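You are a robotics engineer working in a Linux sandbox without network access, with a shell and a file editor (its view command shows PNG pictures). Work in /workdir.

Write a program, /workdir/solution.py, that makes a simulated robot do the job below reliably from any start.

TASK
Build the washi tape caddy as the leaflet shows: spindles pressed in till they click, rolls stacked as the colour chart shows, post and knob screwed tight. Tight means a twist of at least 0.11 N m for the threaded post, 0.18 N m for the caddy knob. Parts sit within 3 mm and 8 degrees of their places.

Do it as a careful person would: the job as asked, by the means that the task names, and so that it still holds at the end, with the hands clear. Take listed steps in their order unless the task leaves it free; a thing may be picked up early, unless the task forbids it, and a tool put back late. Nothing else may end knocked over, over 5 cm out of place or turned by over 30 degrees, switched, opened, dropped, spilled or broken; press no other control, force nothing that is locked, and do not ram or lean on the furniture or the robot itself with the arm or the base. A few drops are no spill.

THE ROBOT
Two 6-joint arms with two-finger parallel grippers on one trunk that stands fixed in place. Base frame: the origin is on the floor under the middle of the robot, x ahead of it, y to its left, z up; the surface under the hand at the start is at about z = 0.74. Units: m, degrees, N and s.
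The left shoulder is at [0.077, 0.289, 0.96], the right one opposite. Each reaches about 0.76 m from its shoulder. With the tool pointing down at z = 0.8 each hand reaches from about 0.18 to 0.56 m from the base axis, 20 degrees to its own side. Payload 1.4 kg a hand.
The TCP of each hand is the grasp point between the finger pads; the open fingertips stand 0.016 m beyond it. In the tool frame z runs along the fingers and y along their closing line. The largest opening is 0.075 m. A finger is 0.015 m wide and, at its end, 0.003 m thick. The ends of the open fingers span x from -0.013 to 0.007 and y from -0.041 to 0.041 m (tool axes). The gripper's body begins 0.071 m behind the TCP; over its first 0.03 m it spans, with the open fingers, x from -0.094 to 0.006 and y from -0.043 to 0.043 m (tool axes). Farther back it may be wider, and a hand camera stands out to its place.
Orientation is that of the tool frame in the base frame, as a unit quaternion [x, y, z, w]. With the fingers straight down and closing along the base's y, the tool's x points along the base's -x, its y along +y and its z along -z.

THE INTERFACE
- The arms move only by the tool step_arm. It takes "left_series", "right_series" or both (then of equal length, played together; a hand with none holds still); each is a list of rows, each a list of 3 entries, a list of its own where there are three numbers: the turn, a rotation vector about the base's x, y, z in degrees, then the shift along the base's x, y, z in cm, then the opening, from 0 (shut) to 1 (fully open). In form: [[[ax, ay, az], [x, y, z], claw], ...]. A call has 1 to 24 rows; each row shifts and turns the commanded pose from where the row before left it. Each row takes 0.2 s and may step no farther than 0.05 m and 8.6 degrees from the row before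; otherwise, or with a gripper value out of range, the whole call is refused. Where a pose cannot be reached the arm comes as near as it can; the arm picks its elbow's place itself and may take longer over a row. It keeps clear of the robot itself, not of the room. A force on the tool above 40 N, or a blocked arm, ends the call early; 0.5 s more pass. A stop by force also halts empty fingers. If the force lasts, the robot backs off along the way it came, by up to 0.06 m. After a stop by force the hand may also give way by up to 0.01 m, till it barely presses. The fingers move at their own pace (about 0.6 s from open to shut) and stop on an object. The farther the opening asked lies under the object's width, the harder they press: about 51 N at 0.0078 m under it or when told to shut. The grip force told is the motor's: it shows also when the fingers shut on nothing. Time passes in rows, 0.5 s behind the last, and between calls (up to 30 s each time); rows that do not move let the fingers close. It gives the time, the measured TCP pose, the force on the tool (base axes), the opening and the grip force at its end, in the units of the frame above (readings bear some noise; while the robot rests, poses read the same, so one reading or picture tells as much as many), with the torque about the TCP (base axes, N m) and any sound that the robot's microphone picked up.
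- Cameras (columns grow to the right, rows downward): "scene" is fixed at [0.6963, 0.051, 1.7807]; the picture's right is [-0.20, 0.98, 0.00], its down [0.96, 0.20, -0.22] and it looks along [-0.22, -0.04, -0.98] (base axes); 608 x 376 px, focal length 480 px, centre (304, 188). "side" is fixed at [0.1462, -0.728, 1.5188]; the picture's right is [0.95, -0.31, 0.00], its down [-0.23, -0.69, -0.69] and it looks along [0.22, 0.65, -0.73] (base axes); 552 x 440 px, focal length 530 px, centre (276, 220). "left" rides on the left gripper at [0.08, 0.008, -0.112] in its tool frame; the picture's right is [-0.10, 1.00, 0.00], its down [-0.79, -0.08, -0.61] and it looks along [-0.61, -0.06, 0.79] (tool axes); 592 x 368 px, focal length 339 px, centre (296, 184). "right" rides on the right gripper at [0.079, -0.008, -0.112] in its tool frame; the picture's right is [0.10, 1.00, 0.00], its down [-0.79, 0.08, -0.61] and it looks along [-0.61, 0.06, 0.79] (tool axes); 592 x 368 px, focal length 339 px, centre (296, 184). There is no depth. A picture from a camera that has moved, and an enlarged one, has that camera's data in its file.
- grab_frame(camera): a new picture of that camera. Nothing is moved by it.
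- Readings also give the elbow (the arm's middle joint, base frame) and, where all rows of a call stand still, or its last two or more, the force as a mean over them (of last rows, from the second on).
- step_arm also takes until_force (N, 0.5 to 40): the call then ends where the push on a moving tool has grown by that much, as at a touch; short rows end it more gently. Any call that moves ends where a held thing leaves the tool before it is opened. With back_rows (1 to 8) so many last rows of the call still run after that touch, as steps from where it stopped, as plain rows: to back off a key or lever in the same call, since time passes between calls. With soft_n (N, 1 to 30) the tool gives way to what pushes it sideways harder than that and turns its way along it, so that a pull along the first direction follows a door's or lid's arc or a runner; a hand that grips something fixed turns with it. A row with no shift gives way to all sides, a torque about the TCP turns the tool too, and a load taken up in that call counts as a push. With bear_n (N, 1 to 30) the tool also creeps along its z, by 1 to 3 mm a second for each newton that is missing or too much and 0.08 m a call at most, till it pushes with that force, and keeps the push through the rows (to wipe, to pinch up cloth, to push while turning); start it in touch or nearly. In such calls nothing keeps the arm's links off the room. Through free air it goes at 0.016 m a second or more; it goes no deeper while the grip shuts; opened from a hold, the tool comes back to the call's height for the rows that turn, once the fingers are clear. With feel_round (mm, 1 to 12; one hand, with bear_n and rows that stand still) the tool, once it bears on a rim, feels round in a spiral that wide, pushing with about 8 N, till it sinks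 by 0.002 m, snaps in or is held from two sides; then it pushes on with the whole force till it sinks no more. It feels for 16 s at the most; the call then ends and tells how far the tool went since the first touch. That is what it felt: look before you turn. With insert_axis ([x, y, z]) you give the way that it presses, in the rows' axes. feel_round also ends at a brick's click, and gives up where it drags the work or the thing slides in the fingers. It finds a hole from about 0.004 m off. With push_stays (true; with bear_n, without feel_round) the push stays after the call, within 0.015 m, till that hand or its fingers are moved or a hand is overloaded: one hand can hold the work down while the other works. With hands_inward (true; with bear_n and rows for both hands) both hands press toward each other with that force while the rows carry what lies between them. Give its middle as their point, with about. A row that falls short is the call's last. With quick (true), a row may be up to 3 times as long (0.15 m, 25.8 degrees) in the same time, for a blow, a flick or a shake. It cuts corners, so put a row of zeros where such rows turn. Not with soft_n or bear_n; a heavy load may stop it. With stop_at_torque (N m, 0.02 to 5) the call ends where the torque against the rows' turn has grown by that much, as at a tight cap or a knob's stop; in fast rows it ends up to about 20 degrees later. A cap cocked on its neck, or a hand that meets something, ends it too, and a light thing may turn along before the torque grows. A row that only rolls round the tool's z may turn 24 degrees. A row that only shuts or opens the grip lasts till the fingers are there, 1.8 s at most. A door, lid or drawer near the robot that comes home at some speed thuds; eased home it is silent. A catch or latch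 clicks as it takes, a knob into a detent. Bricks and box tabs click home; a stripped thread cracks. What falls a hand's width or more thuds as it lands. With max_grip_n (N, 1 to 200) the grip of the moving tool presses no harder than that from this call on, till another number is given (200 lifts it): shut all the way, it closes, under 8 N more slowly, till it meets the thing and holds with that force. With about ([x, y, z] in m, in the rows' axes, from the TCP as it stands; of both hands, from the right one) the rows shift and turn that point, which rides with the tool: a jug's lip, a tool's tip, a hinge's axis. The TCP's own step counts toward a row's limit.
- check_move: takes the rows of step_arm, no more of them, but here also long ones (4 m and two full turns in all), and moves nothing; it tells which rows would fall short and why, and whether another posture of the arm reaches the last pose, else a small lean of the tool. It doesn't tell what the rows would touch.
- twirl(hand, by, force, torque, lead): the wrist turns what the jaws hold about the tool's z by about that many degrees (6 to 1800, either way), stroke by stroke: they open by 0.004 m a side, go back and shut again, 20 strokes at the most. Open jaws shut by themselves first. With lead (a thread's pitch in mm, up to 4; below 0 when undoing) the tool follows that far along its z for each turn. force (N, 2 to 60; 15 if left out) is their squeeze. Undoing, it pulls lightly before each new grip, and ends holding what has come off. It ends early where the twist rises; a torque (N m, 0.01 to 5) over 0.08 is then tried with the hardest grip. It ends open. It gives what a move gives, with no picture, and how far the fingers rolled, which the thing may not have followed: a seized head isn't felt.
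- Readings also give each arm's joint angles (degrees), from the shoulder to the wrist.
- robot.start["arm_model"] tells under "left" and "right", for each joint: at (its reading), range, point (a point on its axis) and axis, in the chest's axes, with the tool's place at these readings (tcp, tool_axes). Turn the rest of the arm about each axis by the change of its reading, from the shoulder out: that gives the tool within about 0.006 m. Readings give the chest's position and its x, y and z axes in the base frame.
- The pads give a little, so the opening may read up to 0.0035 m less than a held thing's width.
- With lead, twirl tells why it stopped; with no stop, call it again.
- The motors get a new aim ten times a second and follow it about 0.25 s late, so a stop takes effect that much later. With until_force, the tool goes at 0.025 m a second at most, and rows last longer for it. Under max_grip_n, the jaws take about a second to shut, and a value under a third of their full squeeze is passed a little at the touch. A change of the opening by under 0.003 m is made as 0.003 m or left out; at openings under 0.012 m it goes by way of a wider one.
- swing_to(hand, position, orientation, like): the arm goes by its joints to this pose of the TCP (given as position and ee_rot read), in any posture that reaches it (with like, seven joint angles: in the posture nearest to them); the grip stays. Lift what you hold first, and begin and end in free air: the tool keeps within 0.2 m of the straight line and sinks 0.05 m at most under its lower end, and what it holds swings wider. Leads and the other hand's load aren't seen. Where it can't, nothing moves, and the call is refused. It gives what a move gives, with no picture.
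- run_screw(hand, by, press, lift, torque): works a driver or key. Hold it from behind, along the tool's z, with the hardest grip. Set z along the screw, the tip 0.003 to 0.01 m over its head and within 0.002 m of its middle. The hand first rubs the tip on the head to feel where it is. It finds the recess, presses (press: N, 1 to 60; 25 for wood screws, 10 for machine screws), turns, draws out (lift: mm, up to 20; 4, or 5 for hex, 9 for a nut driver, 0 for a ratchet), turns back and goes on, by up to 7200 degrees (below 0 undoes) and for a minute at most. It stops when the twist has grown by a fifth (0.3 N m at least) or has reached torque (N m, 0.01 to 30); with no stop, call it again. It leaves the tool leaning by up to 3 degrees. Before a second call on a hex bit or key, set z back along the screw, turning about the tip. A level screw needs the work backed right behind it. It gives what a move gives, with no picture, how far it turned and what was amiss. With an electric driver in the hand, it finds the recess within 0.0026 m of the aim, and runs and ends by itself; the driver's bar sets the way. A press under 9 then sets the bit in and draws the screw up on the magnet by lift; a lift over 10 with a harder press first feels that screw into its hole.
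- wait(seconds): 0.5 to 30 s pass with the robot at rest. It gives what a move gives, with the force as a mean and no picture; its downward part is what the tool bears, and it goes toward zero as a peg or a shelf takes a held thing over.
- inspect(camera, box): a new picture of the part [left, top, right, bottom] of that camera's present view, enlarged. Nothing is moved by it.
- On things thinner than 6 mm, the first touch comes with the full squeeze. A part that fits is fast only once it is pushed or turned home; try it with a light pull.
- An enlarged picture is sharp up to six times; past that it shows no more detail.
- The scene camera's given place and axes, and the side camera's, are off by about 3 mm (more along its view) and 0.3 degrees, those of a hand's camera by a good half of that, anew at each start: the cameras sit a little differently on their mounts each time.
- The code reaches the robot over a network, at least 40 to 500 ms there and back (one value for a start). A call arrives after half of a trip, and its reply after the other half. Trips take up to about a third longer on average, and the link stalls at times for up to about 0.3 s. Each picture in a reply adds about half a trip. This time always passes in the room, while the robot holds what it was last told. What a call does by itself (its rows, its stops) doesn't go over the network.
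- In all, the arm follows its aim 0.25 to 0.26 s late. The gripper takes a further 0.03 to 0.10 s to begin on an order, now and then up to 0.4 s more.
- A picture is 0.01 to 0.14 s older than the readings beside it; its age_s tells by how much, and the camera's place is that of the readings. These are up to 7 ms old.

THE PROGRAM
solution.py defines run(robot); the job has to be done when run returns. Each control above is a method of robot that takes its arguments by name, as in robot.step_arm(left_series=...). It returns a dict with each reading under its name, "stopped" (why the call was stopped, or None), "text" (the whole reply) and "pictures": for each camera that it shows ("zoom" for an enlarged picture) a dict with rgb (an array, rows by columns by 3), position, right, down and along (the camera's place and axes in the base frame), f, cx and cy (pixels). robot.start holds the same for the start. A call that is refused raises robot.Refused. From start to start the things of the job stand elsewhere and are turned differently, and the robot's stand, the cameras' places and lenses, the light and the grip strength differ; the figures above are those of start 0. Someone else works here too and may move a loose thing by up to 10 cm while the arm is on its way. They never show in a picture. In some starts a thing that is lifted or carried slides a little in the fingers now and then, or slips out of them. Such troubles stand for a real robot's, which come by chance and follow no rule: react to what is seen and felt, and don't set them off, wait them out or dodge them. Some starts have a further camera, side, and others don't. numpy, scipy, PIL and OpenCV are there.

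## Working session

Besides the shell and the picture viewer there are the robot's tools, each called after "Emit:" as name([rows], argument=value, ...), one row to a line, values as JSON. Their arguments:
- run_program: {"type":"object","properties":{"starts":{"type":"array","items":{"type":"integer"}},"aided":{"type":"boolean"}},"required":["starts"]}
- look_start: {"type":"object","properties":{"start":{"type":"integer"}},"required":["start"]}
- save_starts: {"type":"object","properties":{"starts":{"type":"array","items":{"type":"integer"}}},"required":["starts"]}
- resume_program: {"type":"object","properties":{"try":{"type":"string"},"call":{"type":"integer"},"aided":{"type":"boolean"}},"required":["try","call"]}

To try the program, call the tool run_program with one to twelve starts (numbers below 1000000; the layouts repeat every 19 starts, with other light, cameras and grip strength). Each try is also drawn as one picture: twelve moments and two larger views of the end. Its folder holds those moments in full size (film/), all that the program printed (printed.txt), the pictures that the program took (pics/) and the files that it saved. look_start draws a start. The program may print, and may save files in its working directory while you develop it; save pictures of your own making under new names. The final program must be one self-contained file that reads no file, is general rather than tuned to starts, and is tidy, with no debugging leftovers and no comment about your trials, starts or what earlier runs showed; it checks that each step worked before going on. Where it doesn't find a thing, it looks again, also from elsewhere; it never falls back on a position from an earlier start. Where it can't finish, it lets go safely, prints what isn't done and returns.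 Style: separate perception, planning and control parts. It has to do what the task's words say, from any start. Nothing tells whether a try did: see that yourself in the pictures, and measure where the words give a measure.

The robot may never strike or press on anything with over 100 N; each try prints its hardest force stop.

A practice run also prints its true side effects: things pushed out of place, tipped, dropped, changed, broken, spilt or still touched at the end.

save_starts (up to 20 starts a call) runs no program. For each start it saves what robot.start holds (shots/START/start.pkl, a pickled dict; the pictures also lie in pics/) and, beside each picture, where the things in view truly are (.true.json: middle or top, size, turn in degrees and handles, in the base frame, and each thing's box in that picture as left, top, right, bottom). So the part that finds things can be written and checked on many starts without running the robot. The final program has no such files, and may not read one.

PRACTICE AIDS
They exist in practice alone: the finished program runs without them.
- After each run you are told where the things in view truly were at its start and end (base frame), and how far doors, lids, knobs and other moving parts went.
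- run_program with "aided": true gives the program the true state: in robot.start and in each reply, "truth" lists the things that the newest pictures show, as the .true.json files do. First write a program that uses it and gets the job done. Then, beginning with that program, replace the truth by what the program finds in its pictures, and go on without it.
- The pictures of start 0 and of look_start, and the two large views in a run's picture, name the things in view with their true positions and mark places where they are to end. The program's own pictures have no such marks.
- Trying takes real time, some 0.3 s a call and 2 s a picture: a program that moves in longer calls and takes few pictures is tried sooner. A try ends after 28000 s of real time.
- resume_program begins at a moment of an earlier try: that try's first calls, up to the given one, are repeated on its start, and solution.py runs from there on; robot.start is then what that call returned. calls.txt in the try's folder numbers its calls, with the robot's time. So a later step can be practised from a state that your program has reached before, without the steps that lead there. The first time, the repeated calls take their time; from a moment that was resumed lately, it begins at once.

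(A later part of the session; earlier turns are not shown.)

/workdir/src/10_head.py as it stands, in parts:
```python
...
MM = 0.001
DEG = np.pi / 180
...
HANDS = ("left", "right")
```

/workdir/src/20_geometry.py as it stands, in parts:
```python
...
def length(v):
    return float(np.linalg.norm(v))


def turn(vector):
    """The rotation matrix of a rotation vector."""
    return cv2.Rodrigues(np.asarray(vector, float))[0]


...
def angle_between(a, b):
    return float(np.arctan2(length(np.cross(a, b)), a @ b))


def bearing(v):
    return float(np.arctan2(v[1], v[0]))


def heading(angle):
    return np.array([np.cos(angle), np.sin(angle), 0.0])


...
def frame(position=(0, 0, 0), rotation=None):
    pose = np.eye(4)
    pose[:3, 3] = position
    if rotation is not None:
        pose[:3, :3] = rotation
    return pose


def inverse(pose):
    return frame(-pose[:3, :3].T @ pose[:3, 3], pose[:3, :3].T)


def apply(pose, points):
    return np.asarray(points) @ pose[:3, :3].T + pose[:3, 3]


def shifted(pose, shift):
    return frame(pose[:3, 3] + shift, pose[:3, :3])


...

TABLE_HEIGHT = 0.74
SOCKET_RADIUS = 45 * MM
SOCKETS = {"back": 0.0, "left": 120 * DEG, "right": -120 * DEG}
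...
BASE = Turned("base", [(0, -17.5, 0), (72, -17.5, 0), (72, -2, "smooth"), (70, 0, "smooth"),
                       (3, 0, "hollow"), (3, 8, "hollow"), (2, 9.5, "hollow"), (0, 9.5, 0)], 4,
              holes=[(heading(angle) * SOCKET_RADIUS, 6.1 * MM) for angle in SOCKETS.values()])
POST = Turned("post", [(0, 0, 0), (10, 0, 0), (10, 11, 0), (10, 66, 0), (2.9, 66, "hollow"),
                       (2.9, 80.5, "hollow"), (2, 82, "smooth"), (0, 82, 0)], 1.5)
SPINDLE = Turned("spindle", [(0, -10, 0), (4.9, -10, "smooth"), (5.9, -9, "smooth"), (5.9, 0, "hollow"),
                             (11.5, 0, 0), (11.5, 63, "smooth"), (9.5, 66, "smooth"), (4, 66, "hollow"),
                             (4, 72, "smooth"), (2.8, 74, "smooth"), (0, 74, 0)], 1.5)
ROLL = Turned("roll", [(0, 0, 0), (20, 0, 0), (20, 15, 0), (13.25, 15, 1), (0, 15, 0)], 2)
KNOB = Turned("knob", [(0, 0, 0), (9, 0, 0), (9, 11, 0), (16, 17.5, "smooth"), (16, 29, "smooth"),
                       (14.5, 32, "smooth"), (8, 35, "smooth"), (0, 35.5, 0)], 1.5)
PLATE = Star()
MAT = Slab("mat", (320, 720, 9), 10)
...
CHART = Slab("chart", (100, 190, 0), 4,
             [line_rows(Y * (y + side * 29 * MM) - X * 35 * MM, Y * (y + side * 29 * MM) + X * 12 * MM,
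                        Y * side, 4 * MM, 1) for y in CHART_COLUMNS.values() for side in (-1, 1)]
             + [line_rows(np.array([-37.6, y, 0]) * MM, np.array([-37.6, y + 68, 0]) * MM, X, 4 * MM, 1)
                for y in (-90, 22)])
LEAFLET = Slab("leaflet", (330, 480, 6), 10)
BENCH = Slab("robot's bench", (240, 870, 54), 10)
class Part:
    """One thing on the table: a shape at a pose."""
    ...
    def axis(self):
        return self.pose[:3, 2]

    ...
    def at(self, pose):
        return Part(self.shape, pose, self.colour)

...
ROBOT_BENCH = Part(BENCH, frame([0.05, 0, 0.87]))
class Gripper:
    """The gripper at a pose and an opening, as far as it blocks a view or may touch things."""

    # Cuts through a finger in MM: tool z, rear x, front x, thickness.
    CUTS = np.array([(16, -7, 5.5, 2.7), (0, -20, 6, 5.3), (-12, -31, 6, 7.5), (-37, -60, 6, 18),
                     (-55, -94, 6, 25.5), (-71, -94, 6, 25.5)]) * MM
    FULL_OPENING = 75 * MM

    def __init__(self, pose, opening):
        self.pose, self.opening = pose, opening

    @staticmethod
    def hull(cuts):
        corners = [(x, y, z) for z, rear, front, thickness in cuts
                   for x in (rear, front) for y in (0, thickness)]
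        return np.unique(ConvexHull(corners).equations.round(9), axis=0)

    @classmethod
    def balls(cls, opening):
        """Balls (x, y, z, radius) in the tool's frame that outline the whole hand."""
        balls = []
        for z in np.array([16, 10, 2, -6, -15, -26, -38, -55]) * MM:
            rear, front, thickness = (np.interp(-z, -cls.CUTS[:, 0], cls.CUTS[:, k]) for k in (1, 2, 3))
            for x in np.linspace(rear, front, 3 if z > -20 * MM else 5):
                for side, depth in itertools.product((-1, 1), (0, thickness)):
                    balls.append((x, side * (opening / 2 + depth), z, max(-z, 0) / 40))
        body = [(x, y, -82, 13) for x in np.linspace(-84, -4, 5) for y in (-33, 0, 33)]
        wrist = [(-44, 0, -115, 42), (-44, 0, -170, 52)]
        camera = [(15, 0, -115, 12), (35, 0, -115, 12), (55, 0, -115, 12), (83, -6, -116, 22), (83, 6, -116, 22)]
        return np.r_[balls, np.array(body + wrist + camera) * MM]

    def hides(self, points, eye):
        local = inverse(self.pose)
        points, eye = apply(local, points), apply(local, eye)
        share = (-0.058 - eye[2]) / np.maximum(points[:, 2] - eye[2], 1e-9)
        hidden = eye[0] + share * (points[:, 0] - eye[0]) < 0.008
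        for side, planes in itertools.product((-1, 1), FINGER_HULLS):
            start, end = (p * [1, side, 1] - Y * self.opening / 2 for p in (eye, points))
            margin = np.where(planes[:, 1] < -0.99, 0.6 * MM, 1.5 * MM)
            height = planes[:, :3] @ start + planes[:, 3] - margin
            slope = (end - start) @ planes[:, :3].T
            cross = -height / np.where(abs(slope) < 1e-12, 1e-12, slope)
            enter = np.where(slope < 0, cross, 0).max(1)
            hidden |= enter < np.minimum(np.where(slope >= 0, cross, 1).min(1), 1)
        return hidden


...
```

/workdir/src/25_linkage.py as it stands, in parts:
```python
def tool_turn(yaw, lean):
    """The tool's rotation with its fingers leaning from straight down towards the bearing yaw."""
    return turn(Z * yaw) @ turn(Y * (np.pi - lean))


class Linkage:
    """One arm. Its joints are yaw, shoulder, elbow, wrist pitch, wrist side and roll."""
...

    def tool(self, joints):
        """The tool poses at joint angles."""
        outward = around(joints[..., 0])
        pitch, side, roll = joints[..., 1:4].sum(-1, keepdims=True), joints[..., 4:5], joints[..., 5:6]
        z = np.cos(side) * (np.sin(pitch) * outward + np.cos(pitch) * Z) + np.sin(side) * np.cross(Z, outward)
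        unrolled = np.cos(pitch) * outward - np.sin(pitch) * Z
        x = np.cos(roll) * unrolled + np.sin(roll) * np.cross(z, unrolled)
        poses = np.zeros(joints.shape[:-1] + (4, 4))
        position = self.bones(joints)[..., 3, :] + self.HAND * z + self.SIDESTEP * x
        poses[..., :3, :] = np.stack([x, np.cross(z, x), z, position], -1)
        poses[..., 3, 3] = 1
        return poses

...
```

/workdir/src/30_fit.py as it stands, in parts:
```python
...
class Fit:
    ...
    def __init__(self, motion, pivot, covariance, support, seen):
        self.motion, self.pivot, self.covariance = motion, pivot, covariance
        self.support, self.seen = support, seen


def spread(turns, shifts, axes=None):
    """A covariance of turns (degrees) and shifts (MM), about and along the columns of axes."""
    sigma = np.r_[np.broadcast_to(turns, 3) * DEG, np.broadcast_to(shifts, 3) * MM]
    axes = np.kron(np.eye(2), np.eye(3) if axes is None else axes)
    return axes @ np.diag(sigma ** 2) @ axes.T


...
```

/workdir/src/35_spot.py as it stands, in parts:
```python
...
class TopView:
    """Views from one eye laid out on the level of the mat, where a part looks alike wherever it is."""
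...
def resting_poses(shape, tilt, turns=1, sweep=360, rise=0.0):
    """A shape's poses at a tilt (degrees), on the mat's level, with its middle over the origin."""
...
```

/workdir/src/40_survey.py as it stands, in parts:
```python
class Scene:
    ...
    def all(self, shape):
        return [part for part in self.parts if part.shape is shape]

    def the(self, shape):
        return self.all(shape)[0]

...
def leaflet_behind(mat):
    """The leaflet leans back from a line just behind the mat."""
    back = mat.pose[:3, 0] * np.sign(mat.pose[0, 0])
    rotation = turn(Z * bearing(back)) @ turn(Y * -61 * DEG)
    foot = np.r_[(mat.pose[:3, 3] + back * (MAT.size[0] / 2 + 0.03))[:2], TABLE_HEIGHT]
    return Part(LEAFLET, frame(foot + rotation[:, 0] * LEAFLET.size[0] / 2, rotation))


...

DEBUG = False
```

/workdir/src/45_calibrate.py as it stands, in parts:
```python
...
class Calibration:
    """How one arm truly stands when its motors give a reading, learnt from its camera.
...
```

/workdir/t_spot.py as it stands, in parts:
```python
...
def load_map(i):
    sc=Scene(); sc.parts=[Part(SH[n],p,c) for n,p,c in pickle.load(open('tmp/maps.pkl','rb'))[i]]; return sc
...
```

View /workdir/tmp/m.png

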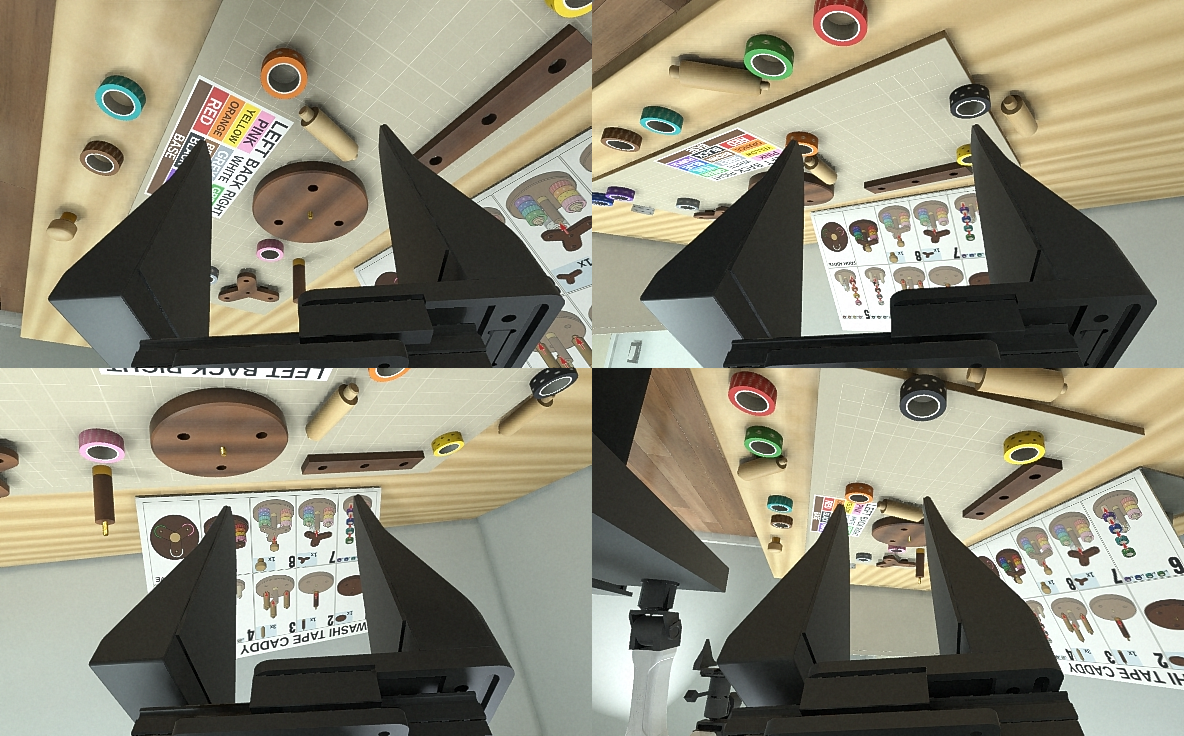

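```bash
cd /workdir && python3 - <<'EOF'
import re
p='src/20_geometry.py'; s=open(p).read()
# cluster shape + general gripper
s=s.replace('''TABLE_HEIGHT = 0.74
''','''class Cluster(Shape):
    """A rough stand-in for something bulky, made of balls (x, y, z, radius)."""

    name = "arm"

    def __init__(self, balls):
        self.centres, self.radii = balls[:, None, :3], balls[:, 3:]

    @property
    def middle(self):
        return self.centres.mean(0)[0]

    @property
    def extent(self):
        return float((np.linalg.norm(self.centres - self.middle, axis=2) + self.radii).max())

    def hides(self, points, eye):
        sight = points - eye
        share = np.clip(((self.centres - eye) * sight).sum(2) / (sight ** 2).sum(1), 0, 1)
        return (np.linalg.norm(eye + share[..., None] * sight - self.centres, axis=2) < self.radii).any(0)

    def gap(self, points):
        return (np.linalg.norm(points - self.centres, axis=2) - self.radii).min(0)


TABLE_HEIGHT = 0.74
''')
s=s.replace('''    FULL_OPENING = 75 * MM
''','''    FULL_OPENING = 75 * MM
    BULK = np.array([(x, y, -82, 13) for x in np.linspace(-84, -4, 5) for y in (-33, -11, 11, 33)]
                    + [(-44, 0, -115, 42), (-44, 0, -170, 52)]
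                    + [(15, 0, -115, 12), (35, 0, -115, 12), (55, 0, -115, 12), (83, -6, -116, 22), (83, 6, -116, 22)]) * MM
''')
s=s.replace('''        body = [(x, y, -82, 13) for x in np.linspace(-84, -4, 5) for y in (-33, 0, 33)]
        wrist = [(-44, 0, -115, 42), (-44, 0, -170, 52)]
        camera = [(15, 0, -115, 12), (35, 0, -115, 12), (55, 0, -115, 12), (83, -6, -116, 22), (83, 6, -116, 22)]
        return np.r_[balls, np.array(body + wrist + camera) * MM]
''','''        return np.r_[balls, cls.BULK]
''')
s=s.replace('''        share = (-0.058 - eye[2]) / np.maximum(points[:, 2] - eye[2], 1e-9)
        hidden = eye[0] + share * (points[:, 0] - eye[0]) < 0.008
''','''        if length(eye) < 0.16:
            share = (-0.058 - eye[2]) / np.maximum(points[:, 2] - eye[2], 1e-9)
            hidden = eye[0] + share * (points[:, 0] - eye[0]) < 0.008
        else:
            hidden = Cluster(self.BULK + [0, 0, 0, 8 * MM]).hides(points, eye)
''')
s=s.replace('''    @classmethod
    def balls(cls, opening):''','''    @classmethod
    @functools.lru_cache(64)
    def balls(cls, opening):''')
open(p,'w').write(s)
p='src/25_linkage.py'; s=open(p).read()
s=s.replace('''    def tool(self, joints):''','''    def balls(self, joints):
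        """Balls that outline the links."""
        bones = self.bones(joints)
        points = [bones[..., k, :] + share * (bones[..., k + 1, :] - bones[..., k, :])
                  for k, count in enumerate((6, 6, 2)) for share in np.arange(1, count + 1) / count]
        points = np.stack(points, -2)
        return np.concatenate([points, np.full(points.shape[:-1] + (1,), 0.048)], -1)

    def tool(self, joints):''')
open(p,'w').write(s)
p='src/30_fit.py'; s=open(p).read()
s=s.replace('''        self.support, self.seen = support, seen

''','''        self.support, self.seen = support, seen

    def doubt_at(self, point):
        """The covariance of the motion about another pivot."""
        lever = np.eye(6)
        lever[3:, :3] = np.cross(np.eye(3), point - self.pivot).T
        return lever @ self.covariance @ lever.T

''',1)
open(p,'w').write(s)
p='src/40_survey.py'; s=open(p).read()
s=re.sub(r"\n *if DEBUG:.*","",s).replace("\n\nDEBUG = False\n","\n\n")
open(p,'w').write(s)
EOF
cat > src/50_plan.py <<'EOF'
# ======================================================================================
# PLANNING
# ======================================================================================

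def room(balls, obstacles):
    """The least gap between the things about and each set of balls (x, y, z, radius).

    The surfaces that parts rest on count as a little farther: fingertips have to go near them.
    """
    flat = balls.reshape(-1, 4)
    gaps = np.minimum(flat[:, 2] - flat[:, 3] - TABLE_HEIGHT + 2 * MM, 0.03)
    for part in obstacles:
        near = np.flatnonzero(((flat[:, :3] - part.middle) ** 2).sum(1) < (part.shape.extent + 0.03 + flat[:, 3]) ** 2)
        if len(near):
            allowance = 2 * MM * (part.shape in (MAT, CHART, BASE)) - 6 * MM * (part.shape in (BENCH, LEAFLET))
            gaps[near] = np.minimum(gaps[near], part.gap(flat[near, :3]) - flat[near, 3] + allowance)
    return gaps.reshape(balls.shape[:-1]).min(-1)


def placed(poses, balls):
    """Balls in the tool's frame, at each of the tool's poses."""
    points = balls[:, :3] @ np.swapaxes(poses[..., :3, :3], -1, -2) + poses[..., None, :3, 3]
    return np.concatenate([points, np.broadcast_to(balls[:, 3:], points.shape[:-1] + (1,))], -1)


def raised(poses, height):
    poses = poses.copy()
    poses[..., 2, 3] += height
    return poses


def spins(angles):
    """Turns about z, as poses."""
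    return np.array([frame(rotation=turn(Z * angle)) for angle in angles])


class Grasps:
    """The ways to hold a shape, as poses of the tool in the shape's frame.

    Each may be turned about the shape's axis by any of the turns, which changes nothing
    for the shape.
    """

    def __init__(self, shape, width, squeeze, points, pad, leans, floor=-1.0, turns=36):
        """points: (x, z, cost) on the shape, which meet the fingers at the tool's z = pad; all in MM.

        The fingertips stay above the height floor of the shape.
        """
        self.width, self.squeeze = width * MM, squeeze
        self.turns = spins(np.arange(turns) * 2 * np.pi / turns)
        tips = np.array([(-7, 0, 16), (5.5, 0, 16)]) * MM
        holds, costs = [], []
        for (x, z, cost), lean in itertools.product(points, leans):
            hold = frame(np.array([x, 0, z]) * MM, tool_turn(0, lean * DEG)) @ frame(np.array([1, 0, -pad]) * MM)
            hold = raised(hold, max(floor * MM - apply(hold, tips)[:, 2].min(), 0))
            if (shape.gap(apply(hold, Gripper.BULK[:, :3])) - Gripper.BULK[:, 3]).min() > 0:
                holds.append(frame(rotation=turn(Z * np.pi * (x < 0))) @ hold)
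                costs.append(cost + abs(lean) / 100)
        self.holds, self.costs = np.array(holds), np.array(costs)


STEEP_LEANS = [*range(-75, -44, 10), *range(0, 76, 5)]
GRASPS = {
    ROLL: Grasps(ROLL, 40, 15, [(0, 9, 0), (0, 12.5, 0.6)], 9, range(-30, 56, 5), floor=2),
    SPINDLE: Grasps(SPINDLE, 23, 45, [(0, 44, 0), (0, 54, 0.3), (0, 33, 0.1), (0, 22, 0.6)], 9, STEEP_LEANS),
    POST: Grasps(POST, 20, 45, [(0, 48, 0), (0, 34, 0.4)], 10, STEEP_LEANS),
    KNOB: Grasps(KNOB, 32, 45, [(0, 22, 0)], 7, [*range(-125, -24, 10), *range(0, 61, 5), *range(65, 126, 10)]),
    PLATE: Grasps(PLATE, 32, 30, [(32, 4, 0), (-32, 4, 0), (43, 4, 0.4), (-43, 4, 0.4)], 10, range(-30, 56, 5),
                  floor=-2.5, turns=3),
}


class Stances:
    """The poses from which one arm can hold a part where it is, and what each costs."""

    LEAST_SLACK, LEAST_ROOM = 2.5 * DEG, 3 * MM

    def __init__(self, calibration, part, obstacles, lift, margin, holds=None, turns=None):
        """The hand comes down by lift, its fingers open by margin on each side of the part."""
        grasps = GRASPS[part.shape]
        holds, turns = grasps.holds if holds is None else holds, grasps.turns if turns is None else turns
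        self.poses = part.pose @ turns[None] @ holds[:, None]
        self.costs = np.full(self.poses.shape[:2], np.inf)
        usable = np.flatnonzero((abs(self.poses[..., 2, 1]) < 0.45) & (self.poses[..., 2, 2] < -0.2))
        poses = self.poses.reshape(-1, 4, 4)[usable]
        slack = np.min([calibration.slack(calibration.joints(raised(poses, height))) for height in (0, lift)], axis=0)
        usable, poses, slack = (values[slack > self.LEAST_SLACK] for values in (usable, poses, slack))
        if len(usable):
            obstacles = [other for other in obstacles if length(other.middle - part.middle) < 0.27 + other.shape.extent]
            gaps = room(placed(poses, Gripper.balls(grasps.width + 2 * margin)), obstacles)
            cramped = np.minimum(1.5 * np.exp(-(gaps - self.LEAST_ROOM) / (2.5 * MM)), 100)
            self.costs.flat[usable] = cramped + 3 * np.exp(-slack / (6 * DEG)) + (poses[:, 2, 1] / 0.3) ** 2

    @property
    def best(self):
        """For each hold, the cost of its best turn."""
        return self.costs.min(1)

    def pose(self, hold):
        return self.poses[hold, self.costs[hold].argmin()]


class Transfer:
    """How one hand takes a part to a goal: the tool's pose at the part, and what it all costs."""

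    def __init__(self, hand, pick, goal, cost):
        self.hand, self.pick, self.goal, self.cost = hand, pick, goal, cost


class Planner:
    """Chooses hands, grasps and ways among the things of a scene."""

    PICK_LIFT, PICK_MARGIN, PLACE_MARGIN = 45 * MM, 6 * MM, 3 * MM
    FAIR_COST, RELAY_COST = 5.0, 1.5

    def __init__(self, scene, calibrations):
        self.scene, self.calibrations = scene, calibrations

    def obstacles(self, *but):
        fixtures = [ROBOT_BENCH] + [leaflet_behind(mat) for mat in self.scene.all(MAT)]
        return [part for part in self.scene.parts if part not in but] + fixtures

    def picks(self, part, but, holds=None):
        return {hand: Stances(calibration, part, self.obstacles(but), self.PICK_LIFT, self.PICK_MARGIN, holds)
                for hand, calibration in self.calibrations.items()}

    def transfer(self, part, goal, lift):
        """The next move of a part: to its goal, or to a place from which it can get there."""
        costs = GRASPS[part.shape].costs
        picks = self.picks(part, part)
        places = {hand: Stances(calibration, part.at(goal), self.obstacles(part), lift, self.PLACE_MARGIN)
                  for hand, calibration in self.calibrations.items()}

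        def cheapest(first, second):
            totals = {hand: first[hand].best + second[hand].best + costs for hand in HANDS}
            hand = min(HANDS, key=lambda hand: totals[hand].min())
            return hand, first[hand].pose(totals[hand].argmin()), totals[hand].min()

        hand, pick, cost = cheapest(picks, places)
        best = Transfer(hand, pick, goal, cost)
        if best.cost > self.FAIR_COST:
            least = sum(min((ends[hand].best + costs).min() for hand in HANDS) for ends in (picks, places))
            for stop in self.stops(part):
                between = self.picks(part.at(stop), part)
                hand, pick, there = cheapest(picks, between)
                onward = cheapest(between, places)[2]
                if onward < self.FAIR_COST or onward < cost / 2:
                    total = max(there, onward) + self.RELAY_COST
                    best = min(best, Transfer(hand, pick, stop, total), key=lambda transfer: transfer.cost)
                if best.cost < max(self.FAIR_COST, least):
                    break
        return best

    def stops(self, part):
        """Poses in which a part may be set down on the mat, the roomiest first."""
        mat, shape = self.scene.the(MAT), part.shape
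        others = [other for other in self.obstacles(part) if other.shape not in (MAT, CHART)]
        spots = np.array([(x, y, mat.pose[2, 3] + 8 * MM)
                          for x in np.arange(0.27, 0.6, 0.015) for y in np.arange(-0.3, 0.301, 0.015)])
        gaps = np.min([other.gap(spots) for other in others], axis=0)
        rim = np.min(MAT.size[:2] / 2 - abs(apply(inverse(mat.pose), spots)[:, :2]), axis=1)
        merits = np.minimum(gaps - shape.extent, 0.03) - 0.1 * np.linalg.norm(spots[:, :2] - [0.4, 0], axis=1)
        merits[(gaps < 0.6 * shape.extent + 8 * MM) | (rim < 0.5 * shape.extent + 6 * MM)] = -np.inf
        lying = shape is SPINDLE or (shape is POST and part.axis[2] < 0.5)
        for _ in range(10):
            spot = spots[merits.argmax()]
            if np.isfinite(merits.max()):
                ways = (90, 12) if lying else (0, 4, 120) if shape is PLATE else (0,)
                for pose in resting_poses(shape, *ways):
                    pose = shifted(pose, np.r_[spot[:2], mat.pose[2, 3] - TopView.LEVEL])
                    skin = apply(pose, shape.skin(6 * MM))
                    if min(other.gap(skin).min() for other in others) > 8 * MM:
                        yield pose
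            merits[np.linalg.norm(spots - spot, axis=1) < 0.05] = -np.inf

    def place(self, hand, part, grip, goal, lift):
        """The tool's best pose for a part that is held as grip tells, and its cost."""
        stances = Stances(self.calibrations[hand], part.at(goal), self.obstacles(part), lift, self.PLACE_MARGIN,
                          inverse(grip)[None])
        return stances.pose(0), stances.best[0]

    def route(self, hand, start, goal, balls, obstacles):
        """Joint readings from start to goal: straight where there is room, else in an arch."""
        calibration, share = self.calibrations[hand], np.linspace(0, 1, 81)[:, None]
        linkage, routes = calibration.linkage, []
        low, high = np.minimum(linkage.LOWEST + 3 * DEG, np.minimum(start, goal)), linkage.HIGHEST - 3 * DEG
        high = np.maximum(high, np.maximum(start, goal))
        arches = [(rise, way) for rise in (6, 12, 19, 28) for way in ((0, -1, 0, 0.5, 0, 0), (0, -1.6, 1, 0.5, 0, 0))]
        for rise, way in [(0, np.zeros(6)), *arches]:
            eased = share * share * (3 - 2 * share)
            joints = start + eased * (goal - start) + np.sin(np.pi * share).clip(0) ** 0.8 * rise * DEG * np.array(way)
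            joints = np.clip(joints, low, high)
            poses = calibration.stand @ linkage.tool(joints[::2] + calibration.offsets)
            gaps = np.minimum(room(placed(poses, balls), obstacles), room(linkage.balls(joints[::2] + calibration.offsets), obstacles))
            gaps = np.minimum(gaps, WALLS - abs(poses[:, 1, 3]))
            gone = np.r_[0, np.cumsum(np.linalg.norm(np.diff(poses[:, :3, 3], axis=0), axis=1))]
            needed = np.minimum(np.minimum(gaps[0] + 0.25 * gone, gaps[-1] + 0.25 * (gone[-1] - gone)), 27 * MM) - 2 * MM
            routes.append(((gaps - needed).min(), joints))
            if routes[-1][0] >= 0:
                break
        return max(routes, key=lambda route: route[0])[1]

    def parking(self, hand):
        """Joint readings at which the arm is out of the scene camera's way."""
        linkage = self.calibrations[hand].linkage
        yaw = 95 * DEG * np.sign(linkage.origin[1])
        return linkage.joints(frame(np.r_[(linkage.origin + 0.17 * heading(yaw))[:2], 1.0], tool_turn(yaw, 0)))

    def lookout(self, hand, target):
        """Joint readings at which the hand's camera watches a place from the arm's own side."""
        calibration = self.calibrations[hand]
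        side, poses = np.sign(calibration.linkage.origin[1]), []
        for x, y, z in itertools.product(np.arange(0.2, 0.5, 0.04), (0.42, 0.46), (0.99, 1.03)):
            eye = np.array([x, side * y, z])
            sight = target - eye
            lean = angle_between(sight, -Z) - 30 * DEG
            rotation = tool_turn(bearing(sight), lean)
            poses.append(frame(eye - rotation @ calibration.camera[:3, 3], rotation))
        poses = np.array(poses)
        joints = calibration.joints(poses)
        merits = np.minimum(calibration.slack(joints), 12 * DEG) + 0.2 * poses[:, 0, 3]
        return joints[merits.argmax()]

    def calibration_stances(self, hand, count):
        """Joint readings, as unlike as may be, at which the hand's camera sees the parts from above."""
        calibration, base = self.calibrations[hand], self.scene.the(BASE).pose[:3, 3]
        side = np.sign(calibration.linkage.origin[1])
        grid = itertools.product(np.arange(0.25, base[0] + 0.04, 0.05), np.arange(-0.14, 0.43, 0.08), (0.92, 0.96),
                                 np.arange(-150, 151, 30) * DEG, np.arange(-30, 51, 20) * DEG)
        poses = np.array([frame((x, side * y, z), tool_turn(yaw, lean)) for x, y, z, yaw, lean in grid])
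        joints = calibration.linkage.joints(poses)
        eyes, sights = poses[:, :3] @ np.r_[calibration.camera[:3, 3], 1], poses[:, :3, :3] @ [-0.4, 0, 0.92]
        hits = eyes + sights * (base[2] - eyes[:, 2:]) / np.minimum(sights[:, 2:], -0.01) - base
        joints = joints[(calibration.linkage.slack(joints) > 10 * DEG) & (sights[:, 2] < -0.3)
                        & (eyes[:, 0] < base[0] + 0.1) & (abs(hits[:, 0] + 0.05) < 0.15) & (abs(hits[:, 1]) < 0.3)]
        scaled = joints / [1, 0.7, 0.7, 0.7, 0.8, 1.4]
        chosen = [np.linalg.norm(scaled - scaled.mean(0), axis=1).argmin()]
        while len(chosen) < count:
            chosen.append(np.linalg.norm(scaled[:, None] - scaled[chosen], axis=2).min(1).argmax())
        return joints[chosen]


WALLS = 0.63


EOF
cat > t_plan.py <<'EOF'
from t_spot import *
import sys
def cals(): return {h:Calibration(Linkage([.06,.3*g,.96]),frame([.08,0,-.112])) for h,g in zip(HANDS,(1,-1))}
ST={'back':['black','brown','grey','white'],'left':['red','orange','yellow','pink'],'right':['purple','blue','teal','green']}
if __name__=='__main__':
  C=cals()
  for i in map(int,sys.argv[1:]):
    sc=load_map(i); B=sc.the(BASE).pose; B=frame(B[:3,3]); t=time.time(); P=Planner(sc,C)
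    if not sc.all(POST): sc.parts.append(Part(POST,shifted(B,[.07,-.135,-.0175])))
    sock={k:B@frame(heading(a)*.045) for k,a in SOCKETS.items()}
    steps=[(sc.the(POST),B,.025)]+[(p,sock[k],.03) for p,k in zip(sc.all(SPINDLE),SOCKETS)]
    steps+=[(p,shifted(sock[k],Z*.015*n),.085-.015*n) for k in ST for n,c in enumerate(ST[k]) for p in sc.all(ROLL) if p.colour==c]
    steps+=[(sc.the(PLATE),shifted(B,Z*.066),.03),(sc.the(KNOB),shifted(B,Z*.074),.025)]
    line=f'{i} {B[:2,3].round(2)} '
    for p,goal,lift in steps:
        line+=f'{p.name[:3]}:'
        for k in range(3):
            T=P.transfer(p,goal,lift); lean=angle_between(inverse(p.pose)[:3,:3]@T.pick[:3,2],-Z)/DEG
            line+=f'{T.hand[0]}{T.cost:.1f}@{lean:.0f}'; p.pose=T.goal
            if T.goal is goal: break
            line+='>'
        line+=' '; p.pose=goal
    print(line,f'{time.time()-t:.0f}s',flush=True)
  for h in HANDS: print((P.lookout(h,B[:3,3])/DEG).round(),(P.parking(h)/DEG).round(),C[h].linkage.tool(P.lookout(h,B[:3,3]))[:3,3])
  t=time.time(); print((P.calibration_stances('left',7)/DEG).round(),time.time()-t)
EOF
(python3 t_plan.py 0 1 2 3 4 & python3 t_plan.py 5 6 7 8 9 > tmp/o2; wait; cat tmp/o2)
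```

```text
0 [ 0.53 -0.07] pos:r0.3@30 spi:linf@75 spi:linf@75 spi:l4.4@60 bla:l6.2@0>r4.7@30 bro:r2.5@30 gre:r2.5@30 whi:r1.7@35 red:l2.2@30 ora:r2.3@30 yel:l2.4@30 pin:r2.2@20 pur:r1.4@0 blu:r1.5@0 tea:r1.6@0 gre:r1.7@0 pla:r1.2@30 kno:r0.4@25  26s
1 [0.49 0.03] pos:r0.3@25 spi:l2.8@70 spi:l1.8@45 spi:l2.1@65 bla:l2.5@25 bro:l2.3@25 gre:r2.4@35 whi:r2.3@35 red:l1.3@0 ora:l1.4@0 yel:l1.4@0 pin:l2.1@20 pur:r1.5@5 blu:r1.7@5 tea:l1.9@5 gre:l1.8@5 pla:r1.2@35 kno:r0.4@30  8s
2 [ 0.63 -0.06] pos:r0.6@50 spi:l4.7@75 spi:l4.6@75>l3.1@55 spi:l1.9@70 bla:l103.2@25>r101.7@50 bro:r5.8@50 gre:r3.1@55 whi:r3.1@55 red:l2.5@50 ora:r4.4@45 yel:l2.0@50 pin:r3.8@40 pur:r2.4@35 blu:r2.6@35 tea:r2.6@35 gre:l4.2@50>r2.7@35 pla:r2.0@50 kno:r0.6@50  7s
3 [ 0.55 -0.07] pos:r0.3@30 spi:r3.4@45 spi:l1.6@45 spi:l1.0@50 bla:r5.8@30 bro:r2.3@35 gre:r2.6@35 whi:r1.7@35 red:r1.7@35 ora:r1.7@35 yel:l2.2@35 pin:r2.3@25 pur:r1.6@0 blu:r1.8@5 tea:r2.5@45 gre:r2.4@30 pla:r1.5@35 kno:r0.4@30  10s
4 [0.49 0.03] pos:r0.3@30 spi:l1.2@55 spi:linf@75 spi:l1.1@45 bla:l2.6@25 bro:l2.7@25 gre:r2.7@35 whi:r3.6@35 red:l1.3@0 ora:l1.3@0 yel:l1.4@0 pin:r3.1@25 pur:r1.9@5 blu:r1.8@5 tea:l1.9@5 gre:l1.9@5 pla:r1.6@35 kno:l0.3@25  20s
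[  6.  27.  82.  70. -30.  88.] [ 95. -13. 111.  81.   0.   0.] [0.4569 0.2955 0.9338]
[ -7.  27.  81.  72.  34. -90.] [-95. -13. 111.  81.   0.   0.] [ 0.4551 -0.2922  0.9412]
[[ -23.   10.   98.   63.   -1.    7.]
 [  50.  -34.  143.   65.  -29. -102.]
 [ -44.   51.   47.   75.  -29. -106.]
 [ -61.   53.   52.   76.   30.   89.]
 [ -50.  -34.  143.   65.   29.  102.]
 [  43.   -5.  123.   69.  -29.  105.]
 [ -43.   -5.  123.   69.   29. -105.]] 0.18095993995666504
5 [0.44 0.08] pos:r0.3@25 spi:l0.2@15 spi:l2.9@55 spi:linf@75 bla:l1.6@10 bro:l1.7@5 gre:r2.6@30 whi:r2.5@30 red:l2.0@25 ora:l2.6@30 yel:l1.3@0 pin:l1.3@0 pur:l2.1@30 blu:l2.3@30 tea:l1.4@0 gre:l1.4@0 pla:r1.2@35 kno:l0.2@0  19s
6 [ 0.54 -0.07] pos:r0.3@30 spi:r13.5@45 spi:r1.3@45 spi:l1.0@50 bla:l6.3@30>r4.8@30 bro:r2.6@35 gre:r2.7@30 whi:r3.2@30 red:l2.0@35 ora:r2.4@30 yel:l2.1@35 pin:r2.2@25 pur:r1.6@0 blu:r1.9@0 tea:r2.1@20 gre:r2.4@35 pla:r1.3@30 kno:r0.4@30  14s
7 [0.54 0.08] pos:r0.5@45 spi:r3.7@60 spi:l1.1@45 spi:l1.5@65 bla:l4.7@30 bro:l3.2@40 gre:l2.5@30 whi:r3.1@55 red:l1.5@0 ora:l1.7@0 yel:l1.6@5 pin:l2.3@20 pur:r2.7@30 blu:r3.0@30 tea:l2.2@20 gre:l2.2@20 pla:r1.6@55 kno:l0.4@25  7s
8 [ 0.59 -0.07] pos:r0.5@40 spi:l2.7@70 spi:l4.3@65>l1.5@65 spi:l1.7@65 bla:l8.1@55>r6.6@40 bro:r2.6@45 gre:r2.7@45 whi:r2.3@45 red:l2.4@45 ora:r2.6@40 yel:l2.5@45 pin:r2.5@35 pur:r2.0@25 blu:r1.7@25 tea:r2.3@30 gre:r2.3@25 pla:r1.6@45 kno:r0.5@40  6s
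9 [ 0.44 -0.02] pos:r0.2@15 spi:r1.6@45 spi:l4.6@75 bla:l1.9@25 bro:r2.5@30 gre:r2.3@25 whi:r2.0@10 ora:l1.0@10 yel:l1.3@0 pin:r2.3@30 pur:r1.4@0 blu:r3.0@30 tea:r1.4@0 gre:l1.8@5 pla:r1.0@25 kno:r0.3@15  11s
[  7.  26.  82.  76. -33.  98.] [ 95. -13. 111.  81.   0.   0.] [0.4397 0.292  0.9394]
[ -6.  26.  83.  75.  31. -97.] [-95. -13. 111.  81.   0.   0.] [ 0.4396 -0.2938  0.935 ]
[[ -23.   10.   98.   63.   -1.    7.]
 [ -44.   51.   47.   75.  -29. -106.]
 [  27.  -26.  149.   56.  -30.  -94.]
 [ -61.   53.   52.   76.   30.   89.]
 [  43.   -5.  123.   69.  -29.  105.]
 [ -65.  -10.  138.   55.   30.   85.]
 [  -7.  -36.  145.   43.  -11.   21.]] 0.2435145378112793
```

```bash
cd /workdir && cat > tmp/d.py <<'EOF'
import sys; sys.path.insert(0,'/workdir')
from t_plan import *
C=cals(); G=GRASPS[SPINDLE]
leans=np.round([np.degrees(np.arctan2(h[0,2],-h[2,2])) for h in G.holds]); print(len(leans))
for i in (0,4,5,6):
    sc=load_map(i); P=Planner(sc,C)
    for p in sc.all(SPINDLE):
        S=P.picks(p,p); print(i,p.middle.round(3),'axis',p.axis.round(2),{h:{int(l):round(S[h].best[leans==l].min(),1) for l in np.unique(leans) if S[h].best[leans==l].min()<50} for h in HANDS})
EOF
python3 tmp/d.py
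```

```text
80
0 [0.487 0.035 0.76 ] axis [ 0.97 -0.25  0.  ] {'left': {}, 'right': {}}
0 [0.501 0.314 0.751] axis [0.99 0.13 0.  ] {'left': {}, 'right': {}}
0 [0.284 0.091 0.751] axis [0.7  0.71 0.  ] {'left': {-75: np.float64(0.7), -65: np.float64(1.0), -55: np.float64(1.3), -45: np.float64(2.4), 55: np.float64(19.5), 60: np.float64(3.7), 65: np.float64(1.1), 70: np.float64(0.7), 75: np.float64(0.6)}, 'right': {}}
4 [0.398 0.176 0.76 ] axis [-0.5  -0.87  0.  ] {'left': {-75: np.float64(0.5), -65: np.float64(0.6), -55: np.float64(0.7), -45: np.float64(0.7), 45: np.float64(4.3), 50: np.float64(2.7), 55: np.float64(0.6), 60: np.float64(0.6), 65: np.float64(0.5), 70: np.float64(0.5), 75: np.float64(0.4)}, 'right': {-65: np.float64(0.8), -55: np.float64(0.7), -45: np.float64(0.7)}}
4 [0.517 0.351 0.76 ] axis [0.83 0.56 0.  ] {'left': {}, 'right': {}}
4 [0.52  0.224 0.76 ] axis [-0.38  0.93 -0.  ] {'left': {-75: np.float64(0.4), -65: np.float64(0.5), -55: np.float64(0.6), -45: np.float64(0.6), 45: np.float64(46.6), 50: np.float64(19.4), 55: np.float64(2.6), 60: np.float64(1.1), 65: np.float64(0.9), 70: np.float64(1.0), 75: np.float64(1.1)}, 'right': {}}
5 [0.51  0.283 0.793] axis [ 0.01 -0.01  1.  ] {'left': {-65: np.float64(8.3), -55: np.float64(0.1), -45: np.float64(0.0), 0: np.float64(0.0), 5: np.float64(0.1), 10: np.float64(0.0), 15: np.float64(0.0), 20: np.float64(0.0), 25: np.float64(0.0), 30: np.float64(0.0), 35: np.float64(0.0), 40: np.float64(0.0), 45: np.float64(0.0), 50: np.float64(0.0), 55: np.float64(0.0), 60: np.float64(0.0), 65: np.float64(0.0), 70: np.float64(0.1), 75: np.float64(7.3)}, 'right': {70: np.float64(7.8)}}
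5 [0.466 0.291 0.761] axis [ 0.06 -1.    0.  ] {'left': {-75: np.float64(2.8), -65: np.float64(3.6), -55: np.float64(4.4), -45: np.float64(5.7), 45: np.float64(47.6), 50: np.float64(18.2), 55: np.float64(7.0), 60: np.float64(4.5), 65: np.float64(3.2), 70: np.float64(2.9), 75: np.float64(2.2)}, 'right': {}}
5 [0.501 0.393 0.761] axis [ 0.97  0.24 -0.  ] {'left': {}, 'right': {}}
6 [0.57  0.108 0.759] axis [ 0.04 -1.    0.  ] {'left': {-75: np.float64(27.7)}, 'right': {-55: np.float64(12.3), -45: np.float64(11.5)}}
6 [0.528 0.104 0.759] axis [-0.56 -0.83  0.  ] {'left': {-75: np.float64(0.8), -65: np.float64(0.8), -55: np.float64(0.9), -45: np.float64(0.9), 45: np.float64(26.8), 50: np.float64(24.7), 55: np.float64(3.7), 60: np.float64(1.6), 65: np.float64(1.1), 70: np.float64(0.6), 75: np.float64(0.6)}, 'right': {-65: np.float64(9.9), -55: np.float64(0.8), -45: np.float64(0.8)}}
6 [0.5   0.27  0.759] axis [-0.39  0.92  0.  ] {'left': {-75: np.float64(0.3), -65: np.float64(0.4), -55: np.float64(0.4), -45: np.float64(0.4), 45: np.float64(5.9), 50: np.float64(0.5), 55: np.float64(0.5), 60: np.float64(0.5), 65: np.float64(0.5), 70: np.float64(0.5), 75: np.float64(0.5)}, 'right': {}}
```

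```bash
cd /workdir && python3 - <<'EOF'
p='src/50_plan.py'; s=open(p).read()
s=s.replace('''floor=-1.0, turns=36):
        """points: (x, z, cost) on the shape, which meet the fingers at the tool's z = pad; all in MM.

        The fingertips stay above the height floor of the shape.
        """
        self.width, self.squeeze = width * MM, squeeze
        self.turns = spins(np.arange(turns) * 2 * np.pi / turns)
''','''floor=-100, turns=36, slides=(0,)):
        """points: (x, z, cost) on the shape, which meet the fingers at the tool's z = pad; all in MM.

        The fingertips stay above the height floor of the shape. It may be let go short of its
        goal by any of the slides.
        """
        self.width, self.squeeze = width * MM, squeeze
        self.turns = spins(np.arange(turns) * 2 * np.pi / turns)
        self.releases = np.concatenate([raised(self.turns, slide * MM) for slide in slides])
''')
s=s.replace("STEEP_LEANS = [*range(-75, -44, 10), *range(0, 76, 5)]","ALL_ROUND = [*range(-135, -44, 10), *range(0, 76, 5), *range(85, 136, 10)]").replace("STEEP_LEANS","ALL_ROUND")
s=s.replace("range(-30, 56, 5), floor=2),","range(-30, 56, 5), floor=2, slides=(0, 14, 28)),")
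s=s.replace("[*range(-125, -24, 10), *range(0, 61, 5), *range(65, 126, 10)]","ALL_ROUND")
s=s.replace('''+ (poses[:, 2, 1] / 0.3) ** 2
''','''+ (poses[:, 2, 1] / 0.3) ** 2
            self.costs += turns[:, 2, 3] / (10 * MM)
''')
s=s.replace('''        places = {hand: Stances(calibration, part.at(goal), self.obstacles(part), lift, self.PLACE_MARGIN)
                  for hand, calibration in self.calibrations.items()}
''','''        places = {hand: self.places(hand, part, goal, lift) for hand in HANDS}
''')
s=s.replace('''    def place(self, hand, part, grip, goal, lift):
        """The tool's best pose for a part that is held as grip tells, and its cost."""
        stances = Stances(self.calibrations[hand], part.at(goal), self.obstacles(part), lift, self.PLACE_MARGIN,
                          inverse(grip)[None])
        return stances.pose(0), stances.best[0]

''','')
s=s.replace('''    def transfer(self, part, goal, lift):''','''    def places(self, hand, part, goal, lift, holds=None):
        return Stances(self.calibrations[hand], part.at(goal), self.obstacles(part), lift, self.PLACE_MARGIN,
                       holds, GRASPS[part.shape].releases)

    def transfer(self, part, goal, lift):''')
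s=s.replace("def picks(self, part, but, holds=None):","def picks(self, part, but):").replace("self.PICK_LIFT, self.PICK_MARGIN, holds)","self.PICK_LIFT, self.PICK_MARGIN)")
s=s.replace("\n\nWALLS = 0.63\n","").replace("WALLS -","self.SIDE_LIMIT -").replace("    FAIR_COST, RELAY_COST = 5.0, 1.5\n","    FAIR_COST, RELAY_COST = 5.0, 1.5\n    SIDE_LIMIT = 0.63\n")
open(p,'w').write(s)
EOF
(python3 t_plan.py 0 1 2 3 4 |head -5 & python3 t_plan.py 5 6 7 8 9 > tmp/o2; wait; head -5 tmp/o2)
```

```text
0 [ 0.53 -0.07] pos:r0.3@30 spi:l4.9@105>l3.4@65 spi:l4.8@95>l3.3@65 spi:l4.4@60 bla:l4.7@0>r3.2@35 bro:r2.5@30 gre:r2.5@30 whi:r1.7@35 red:l2.2@30 ora:r2.3@30 yel:l2.4@30 pin:r2.2@20 pur:r1.4@0 blu:r1.5@0 tea:r1.6@0 gre:r1.7@0 pla:r1.2@30 kno:r0.4@25  11s
1 [0.49 0.03] pos:r0.3@25 spi:l2.8@70 spi:l1.8@45 spi:l2.1@65 bla:l2.5@25 bro:l2.3@25 gre:r2.4@35 whi:r2.3@35 red:l1.3@0 ora:l1.4@0 yel:l1.4@0 pin:l2.1@20 pur:r1.5@5 blu:r1.7@5 tea:l1.9@5 gre:l1.8@5 pla:r1.2@35 kno:r0.4@30  19s
2 [ 0.63 -0.06] pos:r0.6@50 spi:l4.7@75 spi:l4.6@75>l3.1@55 spi:l1.9@70 bla:l6.9@25>r5.4@55 bro:r3.9@55 gre:r3.1@55 whi:r3.1@55 red:l2.5@50 ora:r4.4@45 yel:l2.0@50 pin:r3.8@40 pur:r2.4@35 blu:r2.6@35 tea:r2.6@35 gre:l4.2@50>r2.7@35 pla:r2.0@50 kno:r0.6@50  10s
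3 [ 0.55 -0.07] pos:r0.3@30 spi:r3.4@45 spi:l1.6@45 spi:l1.0@50 bla:r2.7@35 bro:r2.3@35 gre:r2.6@35 whi:r1.7@35 red:r1.7@35 ora:r1.7@35 yel:l2.2@35 pin:r2.3@25 pur:r1.6@0 blu:r1.8@5 tea:r2.5@45 gre:r2.4@30 pla:r1.5@35 kno:r0.4@30  11s
4 [0.49 0.03] pos:r0.3@30 spi:l1.2@55 spi:l3.7@95>l2.2@65 spi:l1.1@45 bla:l2.6@25 bro:l2.7@25 gre:r2.7@35 whi:r3.6@35 red:l1.3@0 ora:l1.3@0 yel:l1.4@0 pin:r3.1@25 pur:r1.9@5 blu:r1.8@5 tea:l1.9@5 gre:l1.9@5 pla:r1.6@35 kno:l0.3@25  14s
5 [0.44 0.08] pos:r0.3@25 spi:l0.2@15 spi:l2.9@55 spi:l5.2@95>l3.2@60 bla:l1.6@10 bro:l1.7@5 gre:r2.6@30 whi:r2.5@30 red:l2.0@25 ora:l2.6@30 yel:l1.3@0 pin:l1.3@0 pur:l2.1@30 blu:l2.3@30 tea:l1.4@0 gre:l1.4@0 pla:r1.2@35 kno:l0.2@0  43s
6 [ 0.54 -0.07] pos:r0.3@30 spi:l9.3@105>l1.3@65 spi:r1.3@45 spi:l1.0@50 bla:l5.0@25>r3.5@35 bro:r2.6@35 gre:r2.7@30 whi:r3.2@30 red:l2.0@35 ora:r2.4@30 yel:l2.1@35 pin:r2.2@25 pur:r1.6@0 blu:r1.9@0 tea:r2.1@20 gre:r2.4@35 pla:r1.3@30 kno:r0.4@30  23s
7 [0.54 0.08] pos:r0.5@45 spi:r3.7@60 spi:l1.1@45 spi:l1.5@65 bla:l2.5@35 bro:l3.2@40 gre:l2.5@30 whi:r3.1@55 red:l1.5@0 ora:l1.7@0 yel:l1.6@5 pin:l2.3@20 pur:r2.7@30 blu:r3.0@30 tea:l2.2@20 gre:l2.2@20 pla:r1.6@55 kno:l0.4@25  12s
8 [ 0.59 -0.07] pos:r0.5@40 spi:l2.7@70 spi:l4.3@65>l1.5@65 spi:l1.7@65 bla:l5.2@55>r3.4@45 bro:r2.6@45 gre:r2.7@45 whi:r2.3@45 red:l2.4@45 ora:r2.6@40 yel:l2.5@45 pin:r2.5@35 pur:r2.0@25 blu:r1.7@25 tea:r2.3@30 gre:r2.3@25 pla:r1.6@45 kno:r0.5@40  10s
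9 [ 0.44 -0.02] pos:r0.2@15 spi:r1.6@45 spi:l4.6@75 bla:l1.9@25 bro:r2.5@30 gre:r2.3@25 whi:r2.0@10 ora:l1.0@10 yel:l1.3@0 pin:r2.3@30 pur:r1.4@0 blu:r3.0@30 tea:r1.4@0 gre:l1.8@5 pla:r1.0@25 kno:r0.3@15  15sException ignored on flushing sys.stdout:
BrokenPipeError: [Errno 32] Broken pipe
```

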